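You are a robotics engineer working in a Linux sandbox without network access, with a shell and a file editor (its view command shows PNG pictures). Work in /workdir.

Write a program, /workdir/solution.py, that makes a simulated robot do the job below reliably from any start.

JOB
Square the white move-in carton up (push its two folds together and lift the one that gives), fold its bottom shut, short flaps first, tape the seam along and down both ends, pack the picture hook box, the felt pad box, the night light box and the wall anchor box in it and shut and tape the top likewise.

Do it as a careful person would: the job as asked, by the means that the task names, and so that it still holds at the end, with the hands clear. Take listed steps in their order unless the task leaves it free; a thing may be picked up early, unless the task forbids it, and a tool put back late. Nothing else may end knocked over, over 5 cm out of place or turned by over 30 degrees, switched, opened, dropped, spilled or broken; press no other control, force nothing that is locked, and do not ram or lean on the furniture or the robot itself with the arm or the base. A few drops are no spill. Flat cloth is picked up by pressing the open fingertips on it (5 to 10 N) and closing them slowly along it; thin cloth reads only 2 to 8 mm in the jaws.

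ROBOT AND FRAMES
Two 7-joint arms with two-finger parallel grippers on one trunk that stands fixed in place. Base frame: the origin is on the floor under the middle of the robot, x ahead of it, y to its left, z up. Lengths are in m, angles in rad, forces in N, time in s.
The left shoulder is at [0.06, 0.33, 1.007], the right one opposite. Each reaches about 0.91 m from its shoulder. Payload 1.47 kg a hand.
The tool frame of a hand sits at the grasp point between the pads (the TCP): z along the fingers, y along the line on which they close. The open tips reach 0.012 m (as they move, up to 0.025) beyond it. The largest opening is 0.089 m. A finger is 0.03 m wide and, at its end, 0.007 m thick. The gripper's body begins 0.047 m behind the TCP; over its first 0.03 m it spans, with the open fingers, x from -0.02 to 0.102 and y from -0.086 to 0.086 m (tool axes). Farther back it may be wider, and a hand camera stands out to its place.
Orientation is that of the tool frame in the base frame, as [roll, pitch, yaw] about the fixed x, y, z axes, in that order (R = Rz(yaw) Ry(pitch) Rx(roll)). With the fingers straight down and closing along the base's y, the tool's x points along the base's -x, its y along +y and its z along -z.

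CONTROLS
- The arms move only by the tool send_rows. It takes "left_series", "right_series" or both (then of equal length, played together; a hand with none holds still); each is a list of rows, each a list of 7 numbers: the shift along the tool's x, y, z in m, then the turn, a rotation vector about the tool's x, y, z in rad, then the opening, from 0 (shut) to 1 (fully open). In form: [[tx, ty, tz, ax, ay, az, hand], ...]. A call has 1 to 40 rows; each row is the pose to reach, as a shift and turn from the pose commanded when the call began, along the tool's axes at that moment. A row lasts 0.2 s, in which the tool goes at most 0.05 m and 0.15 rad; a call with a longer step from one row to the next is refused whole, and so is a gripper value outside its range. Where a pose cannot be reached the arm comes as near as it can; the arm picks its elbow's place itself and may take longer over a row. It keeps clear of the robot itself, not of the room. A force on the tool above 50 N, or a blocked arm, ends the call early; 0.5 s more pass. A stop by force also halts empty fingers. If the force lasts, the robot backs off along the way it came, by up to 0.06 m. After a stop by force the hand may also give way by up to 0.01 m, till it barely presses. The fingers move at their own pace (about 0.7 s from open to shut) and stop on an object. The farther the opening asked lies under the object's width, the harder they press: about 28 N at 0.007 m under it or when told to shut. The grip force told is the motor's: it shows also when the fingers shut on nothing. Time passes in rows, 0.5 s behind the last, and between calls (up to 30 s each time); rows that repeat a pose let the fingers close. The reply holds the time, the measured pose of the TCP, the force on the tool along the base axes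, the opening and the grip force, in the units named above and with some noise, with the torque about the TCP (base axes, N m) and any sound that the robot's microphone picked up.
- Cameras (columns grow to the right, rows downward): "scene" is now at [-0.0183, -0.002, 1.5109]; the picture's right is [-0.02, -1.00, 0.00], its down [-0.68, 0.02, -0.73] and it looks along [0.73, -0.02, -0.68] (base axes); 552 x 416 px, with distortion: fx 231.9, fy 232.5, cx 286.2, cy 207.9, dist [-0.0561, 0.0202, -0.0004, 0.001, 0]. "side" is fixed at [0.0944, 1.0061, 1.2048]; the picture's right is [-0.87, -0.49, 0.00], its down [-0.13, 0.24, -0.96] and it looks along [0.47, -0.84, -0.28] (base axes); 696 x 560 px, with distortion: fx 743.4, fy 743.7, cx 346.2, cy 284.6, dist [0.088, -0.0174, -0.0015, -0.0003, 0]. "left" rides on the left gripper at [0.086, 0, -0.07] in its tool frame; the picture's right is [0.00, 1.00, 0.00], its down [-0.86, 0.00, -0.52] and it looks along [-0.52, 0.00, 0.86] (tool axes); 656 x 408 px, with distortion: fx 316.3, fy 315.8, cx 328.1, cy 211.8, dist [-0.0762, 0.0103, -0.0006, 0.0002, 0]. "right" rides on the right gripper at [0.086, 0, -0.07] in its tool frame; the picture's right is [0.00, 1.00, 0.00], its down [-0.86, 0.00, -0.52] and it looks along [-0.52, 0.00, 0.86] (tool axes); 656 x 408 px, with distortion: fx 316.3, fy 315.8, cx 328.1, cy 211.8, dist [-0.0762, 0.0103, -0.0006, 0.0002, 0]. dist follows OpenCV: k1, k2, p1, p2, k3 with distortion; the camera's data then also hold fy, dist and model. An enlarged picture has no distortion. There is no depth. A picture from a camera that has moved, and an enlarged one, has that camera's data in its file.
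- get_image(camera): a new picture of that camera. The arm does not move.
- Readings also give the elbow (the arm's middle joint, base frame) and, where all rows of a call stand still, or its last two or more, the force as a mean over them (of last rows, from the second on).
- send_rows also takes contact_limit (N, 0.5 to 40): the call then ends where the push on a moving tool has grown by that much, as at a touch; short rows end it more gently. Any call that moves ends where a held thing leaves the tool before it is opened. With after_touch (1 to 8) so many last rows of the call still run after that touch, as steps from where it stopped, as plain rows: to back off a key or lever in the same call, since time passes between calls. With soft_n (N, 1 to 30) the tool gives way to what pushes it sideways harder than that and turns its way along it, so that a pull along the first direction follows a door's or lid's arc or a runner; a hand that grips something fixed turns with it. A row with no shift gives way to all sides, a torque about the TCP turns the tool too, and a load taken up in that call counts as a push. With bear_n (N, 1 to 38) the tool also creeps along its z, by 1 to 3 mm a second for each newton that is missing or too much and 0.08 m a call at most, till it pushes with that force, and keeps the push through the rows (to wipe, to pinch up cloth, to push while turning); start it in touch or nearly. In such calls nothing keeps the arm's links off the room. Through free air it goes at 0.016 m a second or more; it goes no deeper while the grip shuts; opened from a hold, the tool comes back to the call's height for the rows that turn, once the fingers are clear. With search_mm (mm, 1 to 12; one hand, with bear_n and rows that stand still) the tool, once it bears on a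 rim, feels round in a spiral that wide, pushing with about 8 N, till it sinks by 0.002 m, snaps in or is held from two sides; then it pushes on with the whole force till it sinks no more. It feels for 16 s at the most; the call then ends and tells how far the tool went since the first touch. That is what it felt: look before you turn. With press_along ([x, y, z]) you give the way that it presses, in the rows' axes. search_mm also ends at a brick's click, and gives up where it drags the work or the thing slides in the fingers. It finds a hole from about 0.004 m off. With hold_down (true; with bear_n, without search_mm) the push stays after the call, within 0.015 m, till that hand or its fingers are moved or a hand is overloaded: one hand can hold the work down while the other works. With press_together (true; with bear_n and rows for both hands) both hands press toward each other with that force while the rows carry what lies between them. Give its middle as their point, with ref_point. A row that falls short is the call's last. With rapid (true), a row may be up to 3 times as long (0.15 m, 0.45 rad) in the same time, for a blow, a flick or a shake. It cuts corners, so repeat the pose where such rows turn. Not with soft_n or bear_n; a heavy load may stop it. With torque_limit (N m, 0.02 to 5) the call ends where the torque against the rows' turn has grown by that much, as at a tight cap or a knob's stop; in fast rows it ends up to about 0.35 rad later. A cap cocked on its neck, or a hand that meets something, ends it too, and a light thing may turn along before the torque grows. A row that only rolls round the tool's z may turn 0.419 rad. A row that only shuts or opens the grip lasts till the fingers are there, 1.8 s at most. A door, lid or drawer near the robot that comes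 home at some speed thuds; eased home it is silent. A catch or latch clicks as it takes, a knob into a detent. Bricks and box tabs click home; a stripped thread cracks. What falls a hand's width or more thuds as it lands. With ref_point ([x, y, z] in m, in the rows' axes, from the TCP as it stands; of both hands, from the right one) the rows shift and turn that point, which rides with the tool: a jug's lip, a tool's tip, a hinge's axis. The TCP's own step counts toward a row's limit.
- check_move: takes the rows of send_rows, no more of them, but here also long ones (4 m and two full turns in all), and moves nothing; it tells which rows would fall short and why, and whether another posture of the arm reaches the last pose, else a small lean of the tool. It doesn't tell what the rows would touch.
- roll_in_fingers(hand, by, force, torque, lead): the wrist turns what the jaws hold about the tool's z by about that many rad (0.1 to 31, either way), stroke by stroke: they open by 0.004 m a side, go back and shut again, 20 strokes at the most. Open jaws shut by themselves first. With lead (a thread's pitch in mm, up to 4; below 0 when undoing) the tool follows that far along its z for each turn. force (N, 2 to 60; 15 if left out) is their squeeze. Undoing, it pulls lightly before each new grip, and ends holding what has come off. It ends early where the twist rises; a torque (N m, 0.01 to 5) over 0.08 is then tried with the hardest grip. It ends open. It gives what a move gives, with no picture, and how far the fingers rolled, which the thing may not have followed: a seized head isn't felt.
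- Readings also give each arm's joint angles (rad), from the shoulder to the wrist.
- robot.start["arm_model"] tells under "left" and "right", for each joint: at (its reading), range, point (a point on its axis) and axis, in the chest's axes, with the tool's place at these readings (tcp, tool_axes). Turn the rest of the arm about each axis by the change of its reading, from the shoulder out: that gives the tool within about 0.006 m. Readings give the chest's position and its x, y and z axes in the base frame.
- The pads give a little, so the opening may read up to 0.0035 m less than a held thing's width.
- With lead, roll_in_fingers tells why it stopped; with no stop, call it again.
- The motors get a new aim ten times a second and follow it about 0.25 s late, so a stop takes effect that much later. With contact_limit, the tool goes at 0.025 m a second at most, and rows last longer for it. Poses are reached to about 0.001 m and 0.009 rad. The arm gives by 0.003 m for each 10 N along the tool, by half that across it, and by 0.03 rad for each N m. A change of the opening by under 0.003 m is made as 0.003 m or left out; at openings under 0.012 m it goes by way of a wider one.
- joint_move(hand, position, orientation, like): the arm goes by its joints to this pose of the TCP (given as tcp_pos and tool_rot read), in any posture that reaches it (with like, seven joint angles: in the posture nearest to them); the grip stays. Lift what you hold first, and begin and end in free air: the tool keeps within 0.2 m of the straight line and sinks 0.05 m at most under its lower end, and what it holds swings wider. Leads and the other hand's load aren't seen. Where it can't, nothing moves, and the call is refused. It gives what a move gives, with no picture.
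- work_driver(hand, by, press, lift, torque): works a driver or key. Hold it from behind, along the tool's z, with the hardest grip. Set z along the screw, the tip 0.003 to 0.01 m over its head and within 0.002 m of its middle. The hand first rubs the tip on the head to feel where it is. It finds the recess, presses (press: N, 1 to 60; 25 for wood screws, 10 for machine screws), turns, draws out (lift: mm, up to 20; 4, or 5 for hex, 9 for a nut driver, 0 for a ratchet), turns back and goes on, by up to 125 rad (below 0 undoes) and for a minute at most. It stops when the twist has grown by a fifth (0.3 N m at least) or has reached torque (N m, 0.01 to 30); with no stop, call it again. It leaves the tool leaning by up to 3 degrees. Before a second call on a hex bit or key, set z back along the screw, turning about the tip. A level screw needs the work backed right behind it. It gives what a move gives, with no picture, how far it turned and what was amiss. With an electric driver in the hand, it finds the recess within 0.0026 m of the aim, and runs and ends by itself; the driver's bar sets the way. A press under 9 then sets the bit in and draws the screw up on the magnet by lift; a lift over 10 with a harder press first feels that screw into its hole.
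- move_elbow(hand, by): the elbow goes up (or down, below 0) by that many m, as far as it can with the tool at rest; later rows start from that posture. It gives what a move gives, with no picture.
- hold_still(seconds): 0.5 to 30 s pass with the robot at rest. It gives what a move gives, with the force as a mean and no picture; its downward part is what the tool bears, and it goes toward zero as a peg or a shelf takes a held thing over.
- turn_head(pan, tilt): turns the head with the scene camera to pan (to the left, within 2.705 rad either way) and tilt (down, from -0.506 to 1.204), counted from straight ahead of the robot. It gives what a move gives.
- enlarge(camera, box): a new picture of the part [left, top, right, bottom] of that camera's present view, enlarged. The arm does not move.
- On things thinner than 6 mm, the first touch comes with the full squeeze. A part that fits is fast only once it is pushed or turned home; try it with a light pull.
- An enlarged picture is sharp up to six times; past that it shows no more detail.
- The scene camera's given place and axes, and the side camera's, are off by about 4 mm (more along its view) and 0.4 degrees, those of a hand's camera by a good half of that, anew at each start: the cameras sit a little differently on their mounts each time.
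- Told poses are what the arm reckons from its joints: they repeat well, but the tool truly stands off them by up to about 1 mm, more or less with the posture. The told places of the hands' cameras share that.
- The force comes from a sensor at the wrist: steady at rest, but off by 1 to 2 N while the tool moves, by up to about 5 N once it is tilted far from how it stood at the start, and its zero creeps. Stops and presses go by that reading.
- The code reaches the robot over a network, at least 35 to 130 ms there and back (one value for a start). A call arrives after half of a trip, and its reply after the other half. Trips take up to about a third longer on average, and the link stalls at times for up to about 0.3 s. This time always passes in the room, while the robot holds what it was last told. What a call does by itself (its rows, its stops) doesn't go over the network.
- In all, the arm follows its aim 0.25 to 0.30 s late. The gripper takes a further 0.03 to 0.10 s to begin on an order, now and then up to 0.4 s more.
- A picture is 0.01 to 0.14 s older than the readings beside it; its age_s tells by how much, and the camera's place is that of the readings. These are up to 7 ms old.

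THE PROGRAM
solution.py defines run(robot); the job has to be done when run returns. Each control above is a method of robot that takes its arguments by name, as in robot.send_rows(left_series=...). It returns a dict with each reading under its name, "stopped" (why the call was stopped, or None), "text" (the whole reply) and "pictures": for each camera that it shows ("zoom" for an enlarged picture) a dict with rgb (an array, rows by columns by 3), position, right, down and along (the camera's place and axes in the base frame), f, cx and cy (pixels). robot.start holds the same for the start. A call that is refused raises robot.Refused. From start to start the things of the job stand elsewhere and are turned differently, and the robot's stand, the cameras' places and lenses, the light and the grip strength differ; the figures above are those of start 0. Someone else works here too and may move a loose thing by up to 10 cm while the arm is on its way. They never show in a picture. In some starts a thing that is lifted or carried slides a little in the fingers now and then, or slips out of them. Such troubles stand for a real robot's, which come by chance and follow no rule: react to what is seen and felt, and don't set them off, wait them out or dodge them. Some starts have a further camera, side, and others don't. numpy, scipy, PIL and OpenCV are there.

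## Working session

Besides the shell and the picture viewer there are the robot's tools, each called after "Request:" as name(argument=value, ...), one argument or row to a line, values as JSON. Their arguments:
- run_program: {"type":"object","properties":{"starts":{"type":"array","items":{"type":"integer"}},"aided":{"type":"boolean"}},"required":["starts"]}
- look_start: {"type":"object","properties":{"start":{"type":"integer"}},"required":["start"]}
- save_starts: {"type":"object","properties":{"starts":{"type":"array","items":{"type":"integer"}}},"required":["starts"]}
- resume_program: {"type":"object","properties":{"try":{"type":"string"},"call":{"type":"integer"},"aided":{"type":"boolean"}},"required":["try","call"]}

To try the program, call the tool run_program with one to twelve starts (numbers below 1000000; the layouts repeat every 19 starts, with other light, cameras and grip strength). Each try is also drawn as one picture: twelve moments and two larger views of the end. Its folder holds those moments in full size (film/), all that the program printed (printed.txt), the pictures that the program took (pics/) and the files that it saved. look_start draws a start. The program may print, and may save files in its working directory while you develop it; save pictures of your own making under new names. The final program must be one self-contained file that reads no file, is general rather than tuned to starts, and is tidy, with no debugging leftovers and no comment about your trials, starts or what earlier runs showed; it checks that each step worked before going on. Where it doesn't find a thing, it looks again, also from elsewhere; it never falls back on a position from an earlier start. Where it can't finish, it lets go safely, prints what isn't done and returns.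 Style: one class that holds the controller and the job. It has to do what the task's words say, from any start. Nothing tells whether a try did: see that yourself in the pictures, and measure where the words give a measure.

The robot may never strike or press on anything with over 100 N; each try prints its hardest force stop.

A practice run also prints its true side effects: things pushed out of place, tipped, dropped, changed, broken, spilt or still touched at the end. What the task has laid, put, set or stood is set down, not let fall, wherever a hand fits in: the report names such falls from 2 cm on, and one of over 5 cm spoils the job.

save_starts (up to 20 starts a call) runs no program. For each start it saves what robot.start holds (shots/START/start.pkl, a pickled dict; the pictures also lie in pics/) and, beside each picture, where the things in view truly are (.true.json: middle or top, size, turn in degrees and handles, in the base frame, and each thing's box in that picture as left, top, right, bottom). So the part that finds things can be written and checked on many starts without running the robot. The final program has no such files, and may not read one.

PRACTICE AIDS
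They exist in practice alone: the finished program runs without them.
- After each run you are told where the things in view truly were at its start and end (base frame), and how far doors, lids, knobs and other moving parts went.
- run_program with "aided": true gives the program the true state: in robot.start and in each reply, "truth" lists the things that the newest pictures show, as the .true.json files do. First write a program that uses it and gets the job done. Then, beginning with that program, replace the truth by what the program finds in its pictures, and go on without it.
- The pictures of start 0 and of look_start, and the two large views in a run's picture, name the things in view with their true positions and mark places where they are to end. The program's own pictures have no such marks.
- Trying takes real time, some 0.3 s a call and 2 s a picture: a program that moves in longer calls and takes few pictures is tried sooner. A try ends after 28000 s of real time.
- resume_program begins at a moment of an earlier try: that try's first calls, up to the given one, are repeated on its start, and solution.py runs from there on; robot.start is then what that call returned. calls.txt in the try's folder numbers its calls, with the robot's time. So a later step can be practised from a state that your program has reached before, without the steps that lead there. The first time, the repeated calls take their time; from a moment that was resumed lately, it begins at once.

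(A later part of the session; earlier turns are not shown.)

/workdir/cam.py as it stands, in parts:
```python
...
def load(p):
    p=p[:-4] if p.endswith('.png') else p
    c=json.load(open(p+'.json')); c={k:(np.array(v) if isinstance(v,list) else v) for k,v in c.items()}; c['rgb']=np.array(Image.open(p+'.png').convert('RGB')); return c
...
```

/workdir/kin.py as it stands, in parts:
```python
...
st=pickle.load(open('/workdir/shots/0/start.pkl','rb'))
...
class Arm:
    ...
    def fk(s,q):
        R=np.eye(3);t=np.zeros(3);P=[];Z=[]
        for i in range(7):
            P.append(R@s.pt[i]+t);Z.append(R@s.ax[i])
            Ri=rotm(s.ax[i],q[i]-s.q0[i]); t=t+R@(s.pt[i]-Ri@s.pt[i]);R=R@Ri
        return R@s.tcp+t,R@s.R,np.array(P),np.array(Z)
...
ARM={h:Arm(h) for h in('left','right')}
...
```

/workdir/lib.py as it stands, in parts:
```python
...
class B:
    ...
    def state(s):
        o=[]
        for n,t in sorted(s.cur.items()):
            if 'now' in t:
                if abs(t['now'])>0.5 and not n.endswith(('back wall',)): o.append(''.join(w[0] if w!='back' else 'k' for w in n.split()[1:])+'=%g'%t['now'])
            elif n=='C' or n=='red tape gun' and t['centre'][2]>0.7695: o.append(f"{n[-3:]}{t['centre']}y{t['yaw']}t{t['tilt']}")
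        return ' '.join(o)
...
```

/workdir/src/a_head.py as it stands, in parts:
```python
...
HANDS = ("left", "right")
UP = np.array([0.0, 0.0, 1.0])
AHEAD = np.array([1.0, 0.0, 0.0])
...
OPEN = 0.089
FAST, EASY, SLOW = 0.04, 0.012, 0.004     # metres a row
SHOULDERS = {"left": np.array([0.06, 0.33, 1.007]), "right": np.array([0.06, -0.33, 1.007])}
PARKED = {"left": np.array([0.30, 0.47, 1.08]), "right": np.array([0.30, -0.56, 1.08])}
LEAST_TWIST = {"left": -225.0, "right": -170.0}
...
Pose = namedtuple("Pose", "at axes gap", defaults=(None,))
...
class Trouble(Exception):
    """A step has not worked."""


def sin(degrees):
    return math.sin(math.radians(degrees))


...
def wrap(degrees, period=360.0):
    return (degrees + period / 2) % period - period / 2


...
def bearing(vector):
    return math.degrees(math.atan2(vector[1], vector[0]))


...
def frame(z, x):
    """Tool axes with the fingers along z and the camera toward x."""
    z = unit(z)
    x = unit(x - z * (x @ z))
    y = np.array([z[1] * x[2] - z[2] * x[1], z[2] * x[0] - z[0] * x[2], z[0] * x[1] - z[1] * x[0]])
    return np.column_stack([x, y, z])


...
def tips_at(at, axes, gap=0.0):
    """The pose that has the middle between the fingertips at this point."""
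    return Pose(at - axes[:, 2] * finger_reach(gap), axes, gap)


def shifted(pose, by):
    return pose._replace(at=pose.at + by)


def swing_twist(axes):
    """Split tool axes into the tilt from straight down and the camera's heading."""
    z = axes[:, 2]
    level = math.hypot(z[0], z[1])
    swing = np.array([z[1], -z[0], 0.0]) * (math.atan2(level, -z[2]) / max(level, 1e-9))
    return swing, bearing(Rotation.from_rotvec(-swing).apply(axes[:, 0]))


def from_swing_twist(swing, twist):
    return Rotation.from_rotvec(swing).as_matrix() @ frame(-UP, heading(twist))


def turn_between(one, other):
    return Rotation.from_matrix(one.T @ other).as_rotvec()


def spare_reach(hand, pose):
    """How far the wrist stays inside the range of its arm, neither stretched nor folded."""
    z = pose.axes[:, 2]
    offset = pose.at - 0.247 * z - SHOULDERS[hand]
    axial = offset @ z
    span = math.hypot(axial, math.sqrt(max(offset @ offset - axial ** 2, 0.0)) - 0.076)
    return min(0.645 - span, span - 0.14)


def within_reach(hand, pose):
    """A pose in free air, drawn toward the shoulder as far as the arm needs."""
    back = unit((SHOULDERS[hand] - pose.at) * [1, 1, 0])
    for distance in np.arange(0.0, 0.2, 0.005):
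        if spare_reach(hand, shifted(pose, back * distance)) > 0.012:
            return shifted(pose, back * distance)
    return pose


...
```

View /workdir/v/a.png

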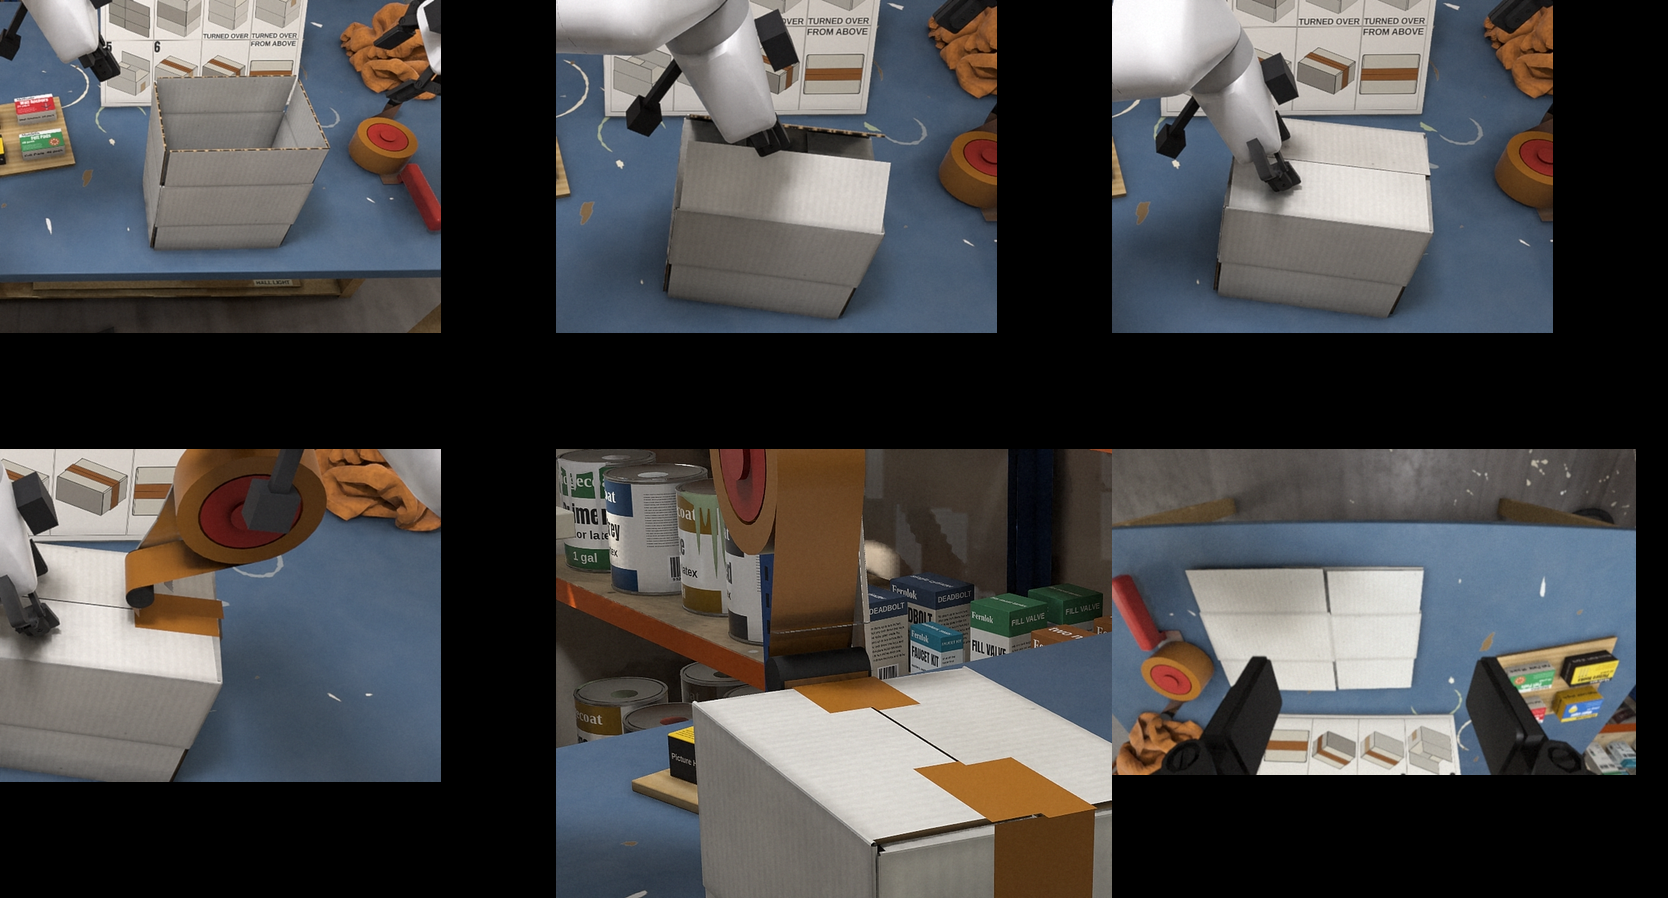

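```bash
cd /workdir && cat runs/*/log.txt | grep -oE "(stopped in row|row [0-9]+|rows [0-9]+|sound|heard|Sound)[^|]*" | sed -E 's/[0-9.]+/N/g' | sort | uniq -c | sort -rn | head -20; head -5 runs/022_start1/calls.txt | cut -c1-200; python3 - <<'EOF'
exec(open('src/a_head.py').read())
from kin import *
import pickle
np.set_printoptions(precision=2,suppress=True)
print(ARM['left'].rng.T)
print([k for k in st.keys()]); print(st['text'][:1500] if 'text' in st else '')
for s in range(0,19,3):
    d=pickle.load(open(f'shots/{s}/start.pkl','rb'))
    for h in HANDS:
        p=np.array(d[h+'_tcp_pos']); q=np.array(d[h+'_joint angles']); R=Rotation.from_euler('xyz',d[h+'_tool_rot']).as_matrix()
        print(s,h,p,'az %.0f tw %.0f j7 %.0f'%(bearing(p-SHOULDERS[h]),swing_twist(R)[1],math.degrees(q[6])),q, d['head pan, tilt'] if h=='left' else '')
for q7 in(-1,0,1):
    p,R,_,_=ARM['left'].fk([0,-.28,0,2.09,0,1.33,q7]); print(q7,p,swing_twist(R))
EOF
```

```text
      8 stopped in row N (right hand): the force on the tool changed by as much as was asked; the  
      7 heard: rip 
      4 stopped in row N (left hand): the force on the tool passed its limit at N N (the readings 
      3 stopped in row N (left hand): the force on the tool changed by as much as was asked; the c 
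      3 row N (row N: the arm would mee 
      3 row N (row N: joint N at its en 
      2 stopped in row N (right hand): the force on the tool passed its limit at N N (the reading 
      2 stopped in row N (right hand): the force on the tool changed by as much as was asked; the 
      2 row N (row N: joint N at its end 
      2 heard: snap 
      1 stopped in row N (right hand): the held thing left the tool; the commanded pose is now the 
      1 stopped in row N (right hand): the force on the tool changed by as much as was asked; the commanded pose now lies on the row's line, as far along as the tool got stopped in row N (right hand): the force on the tool changed by as much as was asked; the commanded pose now lies on the row's line, as far along as the tool got 
      1 stopped in row N (left hand): the held thing left the tool; the commanded pose is now the  
      1 stopped in row N (left hand): the force on the tool changed by as much as was asked; the commanded pose now lies on the row's line, as far along as the tool got stopped in row N (left hand): the force on the tool changed by as much as was asked; the commanded pose now lies on the row's line, as far along as the tool got 
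      1 row N, N (row N: the arm would meet the robot's body; short by N m and N rad; another posture of the arm reaches the last pose)
      1 row N (row N: the arm would meet the robot's body; short by N m and N rad; another posture of the arm reaches the last pose)
      1 row N (row N: the arm is stretched; short by N m and N rad; no clear posture reaches the last pose from here; it does with the tool turned by [-N, -N, N] rad
      1 row N (row N: the arm can't take 
      1 row N (row N: joint N, N at i 
      1 heard: rip, rip 
1 3.5 s joint_move
2 6.9 s joint_move
3 6.9 s get_image
4 7.0 s enlarge
5 10.8 s send_rows
[[-3.05 -2.02 -3.05 -0.05 -3.05 -1.66 -3.05]
 [ 3.05  2.06  3.05  3.16  3.05  3.11  3.05]]
['stopped', 'text', 'clock', 'left_tcp_pos', 'left_tool_rot', 'left_ft_force', 'left_wrist_torque', 'left_width', 'left_finger_force', 'left_joint angles', 'left_elbow', 'right_tcp_pos', 'right_tool_rot', 'right_ft_force', 'right_wrist_torque', 'right_width', 'right_finger_force', 'right_joint angles', 'right_elbow', 'chest position', 'chest axes', 'head pan, tilt', 'pictures', 'arm_model']
clock: 0.0
left_tcp_pos: [0.4318, 0.1676, 1.049]
left_tool_rot: [3.142, 0.0, -3.142]
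left_ft_force: [0.0, 0.0, 0.0]
left_wrist_torque: [0.0, 0.0, 0.0]
left_width: 0.0888
left_finger_force: 0.1
left_joint angles: [0.695, -0.258, -0.248, 2.066, -0.065, 1.326, -2.672]
left_elbow: [0.0489, 0.356, 1.3031]
right_tcp_pos: [0.4647, -0.2462, 1.0155]
right_tool_rot: [3.14, 0.0, -3.14]
right_ft_force: [0.0, 0.0, 0.0]
right_wrist_torque: [0.0, 0.0, 0.0]
right_width: 0.0888
right_finger_force: 0.1
right_joint angles: [1.56, -0.6, -1.094, 2.098, -0.536, 1.377, -2.482]
right_elbow: [0.1049, -0.476, 1.2622]
chest position: [0.0002, -0.0001, 1.0069]
chest axes: [[1.0, -0.0002, 0.0], [0.0002, 1.0, 0.0], [0.0, 0.0, 1.0]]
head pan, tilt: [-0.024, 0.752]
0 left [0.43 0.17 1.05] az -24 tw 180 j7 -153 [ 0.69 -0.26 -0.25  2.07 -0.07  1.33 -2.67] [-0.024, 0.752]
0 right [ 0.46 -0.25  1.02] az 12 tw -180 j7 -142 [ 1.56 -0.6  -1.09  2.1  -0.54  1.38 -2.48] 
3 left [0.46 0.03 1.06] az -37 tw -180 j7 -142 [ 0.44  0.09  0.22  1.69 -0.02  1.37 -2.48] [-0.216, 0.84]
3 right [ 0.46 -0.39  1.02] az -9 tw -180 j7 156 [-1.15 -0.39  0.86  2.14  0.3   1.28  2.72] 
6 left [0.36 0.15 1.08] az -31 tw -180 j7 -138 [ 1.07 -0.47 -0.41  2.12 -0.18  1.46 -2.42] [0.108, 0.867]
6 right [ 0.44 -0.14  1.06] az 26 tw 180 j7 -142 [ 1.45 -0.31 -0.86  1.98 -0.24  1.38 -2.48] 
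9 left [0.45 0.1  1.  ] az -30 tw 180 j7 -150 [ 0.47 -0.07  0.06  2.03  0.    1.18 -2.62] [-0.168, 0.853]
9 right [ 0.41 -0.26  1.02] az 11 tw 180 j7 -134 [ 1.5  -0.84 -0.94  2.23 -0.65  1.52 -2.34] 
12 left [0.49 0.62 0.99] az 34 tw -180 j7 143 [-0.12  0.16 -0.5   1.81  0.08  1.19  2.49] [-0.065, 0.829]
12 right [ 0.47 -0.36  1.04] az -4 tw 180 j7 158 [-1.16 -0.44  0.91  2.08  0.35  1.36  2.76] 
15 left [0.45 0.09 1.05] az -31 tw 180 j7 -149 [ 0.5  -0.07  0.04  1.9   0.    1.32 -2.6 ] [-0.115, 0.803]
15 right [ 0.39 -0.25  1.05] az 14 tw -180 j7 -139 [ 1.3  -0.73 -0.75  2.21 -0.47  1.51 -2.42] 
18 left [0.38 0.58 1.07] az 38 tw -180 j7 142 [-0.63 -0.27 -0.03  2.02 -0.01  1.39  2.49] [-0.173, 0.803]
18 right [ 0.56 -0.31  0.99] az 2 tw 180 j7 -147 [ 1.92 -0.72 -1.5   1.83 -0.73  1.42 -2.57] 
-1 [0.46 0.33 1.05] (array([ 0., -0.,  0.]), -57.29714242576608)
0 [0.46 0.33 1.05] (array([ 0., -0.,  0.]), -0.0013629126837601815)
1 [0.46 0.33 1.05] (array([ 0., -0.,  0.]), 57.29441660039856)
```

```bash
cd /workdir && python3 - <<'EOF'
import json
for s in range(19):
    T={t['name']:t for t in json.load(open(f'shots/{s}/pics/000_scene.true.json'))['things']}
    print(s,[ (T[k]['now'],T[k]['pivot'][2]) for k in T if k.endswith(('left wall','back wall'))],[k for k in T if 'white' not in k and 'box' not in k], end=' | ')
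import re
s=open('src/a_head.py').read()
old=s[s.index('def spare_reach'):s.index('def within_reach')]
new='''def spare_reach(hand, pose):
    """How far the wrist stays inside the range of its arm, neither stretched nor folded."""
    z = pose.axes[:, 2]
    offset = pose.at - 0.247 * z - SHOULDERS[hand]
    axial = offset @ z
    span = np.hypot(axial, np.sqrt(np.maximum((offset ** 2).sum(-1) - axial ** 2, 0.0)) - 0.076)
    return np.minimum(0.645 - span, span - 0.14)


'''
s=s.replace(old,new)
s=s.replace('''def shifted(pose, by):''','''def touching(at, normal, axes, gap=0.0):
    """The pose whose fingertips just touch the face that has this point and normal."""
    depth = 0.014 * abs(axes[:, 0] @ normal) + (gap / 2 + 0.007) * abs(axes[:, 1] @ normal)
    return tips_at(at + normal * depth, axes, gap)


def shifted(pose, by):''')
open('src/a_head.py','w').write(s)
EOF
cat > src/b_ctrl.py <<'EOF'


class CartonJob:
    """The two arms, the cameras and the steps of the job."""

    def __init__(self, robot):
        self.robot = robot
        self.reply = robot.start
        self.aim = {hand: self.pose(hand) for hand in HANDS}
        self.zero = {hand: np.zeros(3) for hand in HANDS}
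        self.held = {hand: None for hand in HANDS}
        self.sounds = ""
        self.sight_error = np.zeros(3)
        self.overview = self.clearance = self.table_edge = None
        self.carton = self.gun = self.gun_home = self.tape_spot = None

    # Moving the arms

    def call(self, control, **arguments):
        reply = getattr(self.robot, control)(**arguments)
        if "left_tcp_pos" in reply:
            self.reply = reply
        self.sounds += " ".join(line for line in reply["text"].splitlines() if line.startswith("heard"))
        return reply

    def pose(self, hand):
        axes = Rotation.from_euler("xyz", self.reply[f"{hand}_tool_rot"]).as_matrix()
        return Pose(np.array(self.reply[f"{hand}_tcp_pos"]), axes, self.reply[f"{hand}_width"])

    def tare(self, *hands):
        for hand in hands:
            self.zero[hand] = np.array(self.reply[f"{hand}_ft_force"])

    def force(self, hand):
        """The force that the hand exerts, counted from its last taring."""
        return self.zero[hand] - self.reply[f"{hand}_ft_force"]

    def wait(self, seconds):
        self.call("hold_still", seconds=seconds)

    def rows(self, paths, speed, turn):
        """Cut the hands' paths into rows that are played together."""
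        rows, last = [], {hand: self.aim[hand] for hand in paths}
        for poses in zip(*paths.values()):
            goal = {hand: pose._replace(gap=last[hand].gap) if pose.gap is None else pose
                    for hand, pose in zip(paths, poses)}
            turns = {hand: turn_between(last[hand].axes, goal[hand].axes) for hand in paths}
            count = math.ceil(max(max(np.linalg.norm(goal[hand].at - last[hand].at) / speed,
                                      np.linalg.norm(turns[hand]) / turn, 1.0) for hand in paths))
            for share in np.arange(1, count + 1) / count:
                rows.append({hand: Pose(last[hand].at + (goal[hand].at - last[hand].at) * share,
                                        last[hand].axes @ Rotation.from_rotvec(turns[hand] * share).as_matrix(),
                                        goal[hand].gap) for hand in paths})
            last = goal
        return rows

    def send(self, rows, **options):
        """One call of send_rows; returns why it stopped."""
        series = {}
        for hand in rows[0]:
            start = self.aim[hand]
            series[f"{hand}_series"] = [
                [*map(float, start.axes.T @ (row[hand].at - start.at)),
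                 *map(float, turn_between(start.axes, row[hand].axes)),
                 float(np.clip(row[hand].gap / OPEN, 0.0, 1.0))] for row in rows]
        reply = self.call("send_rows", **series, **options)
        self.aim.update(rows[-1])
        short = "out of reach" in reply["text"]
        for hand in HANDS if reply["stopped"] else rows[0] if short else ():
            self.aim[hand] = self.pose(hand)._replace(gap=self.aim[hand].gap)
        if short and not reply["stopped"]:
            for hand, goal in rows[-1].items():
                if (np.linalg.norm(self.aim[hand].at - goal.at) > 0.012
                        or np.linalg.norm(turn_between(self.aim[hand].axes, goal.axes)) > 0.1):
                    raise OutOfReach(f"the {hand} arm does not get there")
        return reply["stopped"]

    def move(self, paths, speed=FAST, turn=0.12):
        """Take each hand of paths through its poses, all in step."""
        rows = self.rows(paths, speed, turn)
        while rows:
            batch = rows[:20 if turn > 0.06 else 40]
            stopped = self.send(batch)
            if not stopped:
                rows = rows[len(batch):]
            elif "left the tool" in stopped and not any(self.held[hand] for hand in paths):
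                reached = min(range(len(batch)), key=lambda i: sum(
                    np.linalg.norm(batch[i][hand].at - self.aim[hand].at) for hand in paths))
                rest = rows[min(reached + 1, len(rows) - 1):]
                rows = self.rows({hand: [row[hand] for row in rest] for hand in paths}, speed * 1.01, turn * 1.01)
            else:
                raise Trouble(stopped)

    def go(self, hand, *poses, speed=FAST, turn=0.12):
        self.move({hand: poses}, speed, turn)

    def nudge(self, hand, by, speed=EASY):
        self.go(hand, shifted(self.aim[hand], by), speed=speed)

    def grip(self, hand, gap):
        """Open or shut the jaws where they are; returns the opening reached."""
        self.go(hand, self.aim[hand]._replace(gap=gap))
        return self.pose(hand).gap

    def touch(self, hand, by, newtons=2.0):
        """Move until the hand meets something; returns whether it did."""
        rows = self.rows({hand: [shifted(self.aim[hand], by)]}, 0.002, 0.1)[:40]
        return bool(self.send(rows, contact_limit=newtons))

    def press(self, hand, direction, newtons, limit, give=0.0008):
        """Push on by short steps until the force is reached, leaving the other hand's hold alone."""
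        gone = 0.0
        for _ in range(14):
            missing = newtons - self.force(hand) @ direction
            if abs(missing) < 0.2 * newtons:
                return
            step = float(np.clip(missing * give, -0.006, 0.006))
            gone += step
            if gone > limit:
                break
            self.nudge(hand, direction * step, SLOW)
        raise Trouble(f"the {hand} hand finds nothing firm to press on")

    def way(self, hand, goal, height):
        """A way through free air, no lower than height, that keeps the wrist within its turn."""
        start = self.aim[hand]
        (swing, twist), (goal_swing, goal_twist) = swing_twist(start.axes), swing_twist(goal.axes)
        wound = bearing(start.at - SHOULDERS[hand]) + math.degrees(self.reply[f"{hand}_joint angles"][6])
        twist = wound + wrap(twist - wound)
        goal_twist = LEAST_TWIST[hand] + (goal_twist - LEAST_TWIST[hand]) % 360
        begin, end = (pose.at + UP * max(0.0, height - pose.at[2]) for pose in (start, goal))
        poses = [within_reach(hand, Pose(begin + (end - begin) * share,
                                         from_swing_twist(swing + (goal_swing - swing) * share,
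                                                          twist + (goal_twist - twist) * share), goal.gap))
                 for share in np.linspace(0, 1, 7)]
        return [poses[0]._replace(gap=start.gap)] + poses[1:] + [within_reach(hand, goal)]

    def travel(self, goals, height):
        """Take hands through free air to their goals; an arm that gets stuck goes by its joints."""
        try:
            self.move({hand: self.way(hand, goal, height) for hand, goal in goals.items()})
        except OutOfReach:
            for hand, goal in goals.items():
                above = self.way(hand, goal, height)[-2]
                try:
                    self.call("joint_move", hand=hand, position=above.at.tolist(), like=self.posture(hand, above),
                              orientation=Rotation.from_matrix(above.axes).as_euler("xyz").tolist())
                except self.robot.Refused as refusal:
                    raise Trouble(f"the {hand} arm finds no way: {refusal}") from refusal
                self.aim[hand] = self.pose(hand)._replace(gap=self.aim[hand].gap)
                self.go(hand, above, within_reach(hand, goal))

    @staticmethod
    def posture(hand, pose):
        """Joint angles with the elbow up and the wrist unwound, near this pose."""
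        azimuth = bearing(pose.at - SHOULDERS[hand])
        twist = wrap(swing_twist(pose.axes)[1] - azimuth)
        return [math.radians(azimuth), 0.0, 0.0, 1.8, 0.0, 1.3, math.radians(twist)]

    def park(self, *hands, height=1.06):
        self.travel({hand: Pose(PARKED[hand], frame(-UP, AHEAD)) for hand in hands}, height)
EOF
python3 - <<'EOF'
s=open('/workdir/src/a_head.py').read()
s=s.replace('''    """A step has not worked."""
''','''    """A step has not worked."""


class OutOfReach(Trouble):
    """An arm has fallen short of its pose."""
''')
open('/workdir/src/a_head.py','w').write(s)
EOF
grep -h -B1 -A1 "reach" runs/02[4-7]*/log.txt | cut -c1-400 | head -8
```

```text
0 [(2.0, 0.749), (178.0, 0.749)] ['spares board'] | 1 [(2.0, 0.749), (178.0, 0.749)] [] | 2 [(178.0, 0.749), (2.0, 0.749)] ['spares board'] | 3 [(178.0, 0.749), (2.0, 0.749)] [] | 4 [(178.0, 0.749), (2.0, 0.749)] [] | 5 [(178.0, 0.749), (2.0, 0.749)] [] | 6 [(178.0, 0.749), (2.0, 0.749)] ['spares board'] | 7 [(178.0, 0.749), (2.0, 0.749)] ['spares board'] | 8 [(2.0, 0.749), (178.0, 0.749)] ['spares board'] | 9 [(178.0, 0.749), (2.0, 0.749)] ['spares board', 'red tape gun'] | 10 [(178.0, 0.749), (2.0, 0.749)] ['spares board'] | 11 [(2.0, 0.749), (178.0, 0.749)] ['spares board'] | 12 [(178.0, 0.749), (2.0, 0.749)] ['red tape gun'] | 13 [(2.0, 0.749), (178.0, 0.749)] ['spares board'] | 14 [(2.0, 0.749), (178.0, 0.749)] ['spares board'] | 15 [(178.0, 0.749)] ['spares board'] | 16 [(2.0, 0.749), (178.0, 0.749)] [] | 17 [(2.0, 0.749), (178.0, 0.749)] ['spares board'] | 18 [(178.0, 0.749), (2.0, 0.749)] [] | [-0.066, 0.138, -0.061, 1.957, 1.642, 1.459, 1.042]
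0.92 0.6 -0.13 165 0.57 0.48 0.19 0.17 every row is in reach
0.92 0.6 -0.13 150 0.50 0.42 0.21 0.20 every row is in reach
0.92 0.56 -0.13 165 0.53 0.44 0.15 0.14 every row is in reach
0.92 0.56 -0.13 150 0.46 0.38 0.18 0.17 every row is in reach
0.92 0.56 -0.05 155 0.48 0.40 0.22 0.22 every row is in reach
0.92 0.52 -0.13 165 0.49 0.40 0.12 0.10 right hand would fall short: row 4 (row 4: the arm would meet the robot's body; short by 0.047 m and 0.0 rad; another posture of the arm reaches the last pose)
0.92 0.52 -0.26 165 0.52 0.43 0.14 0.13 every row is in reach
```

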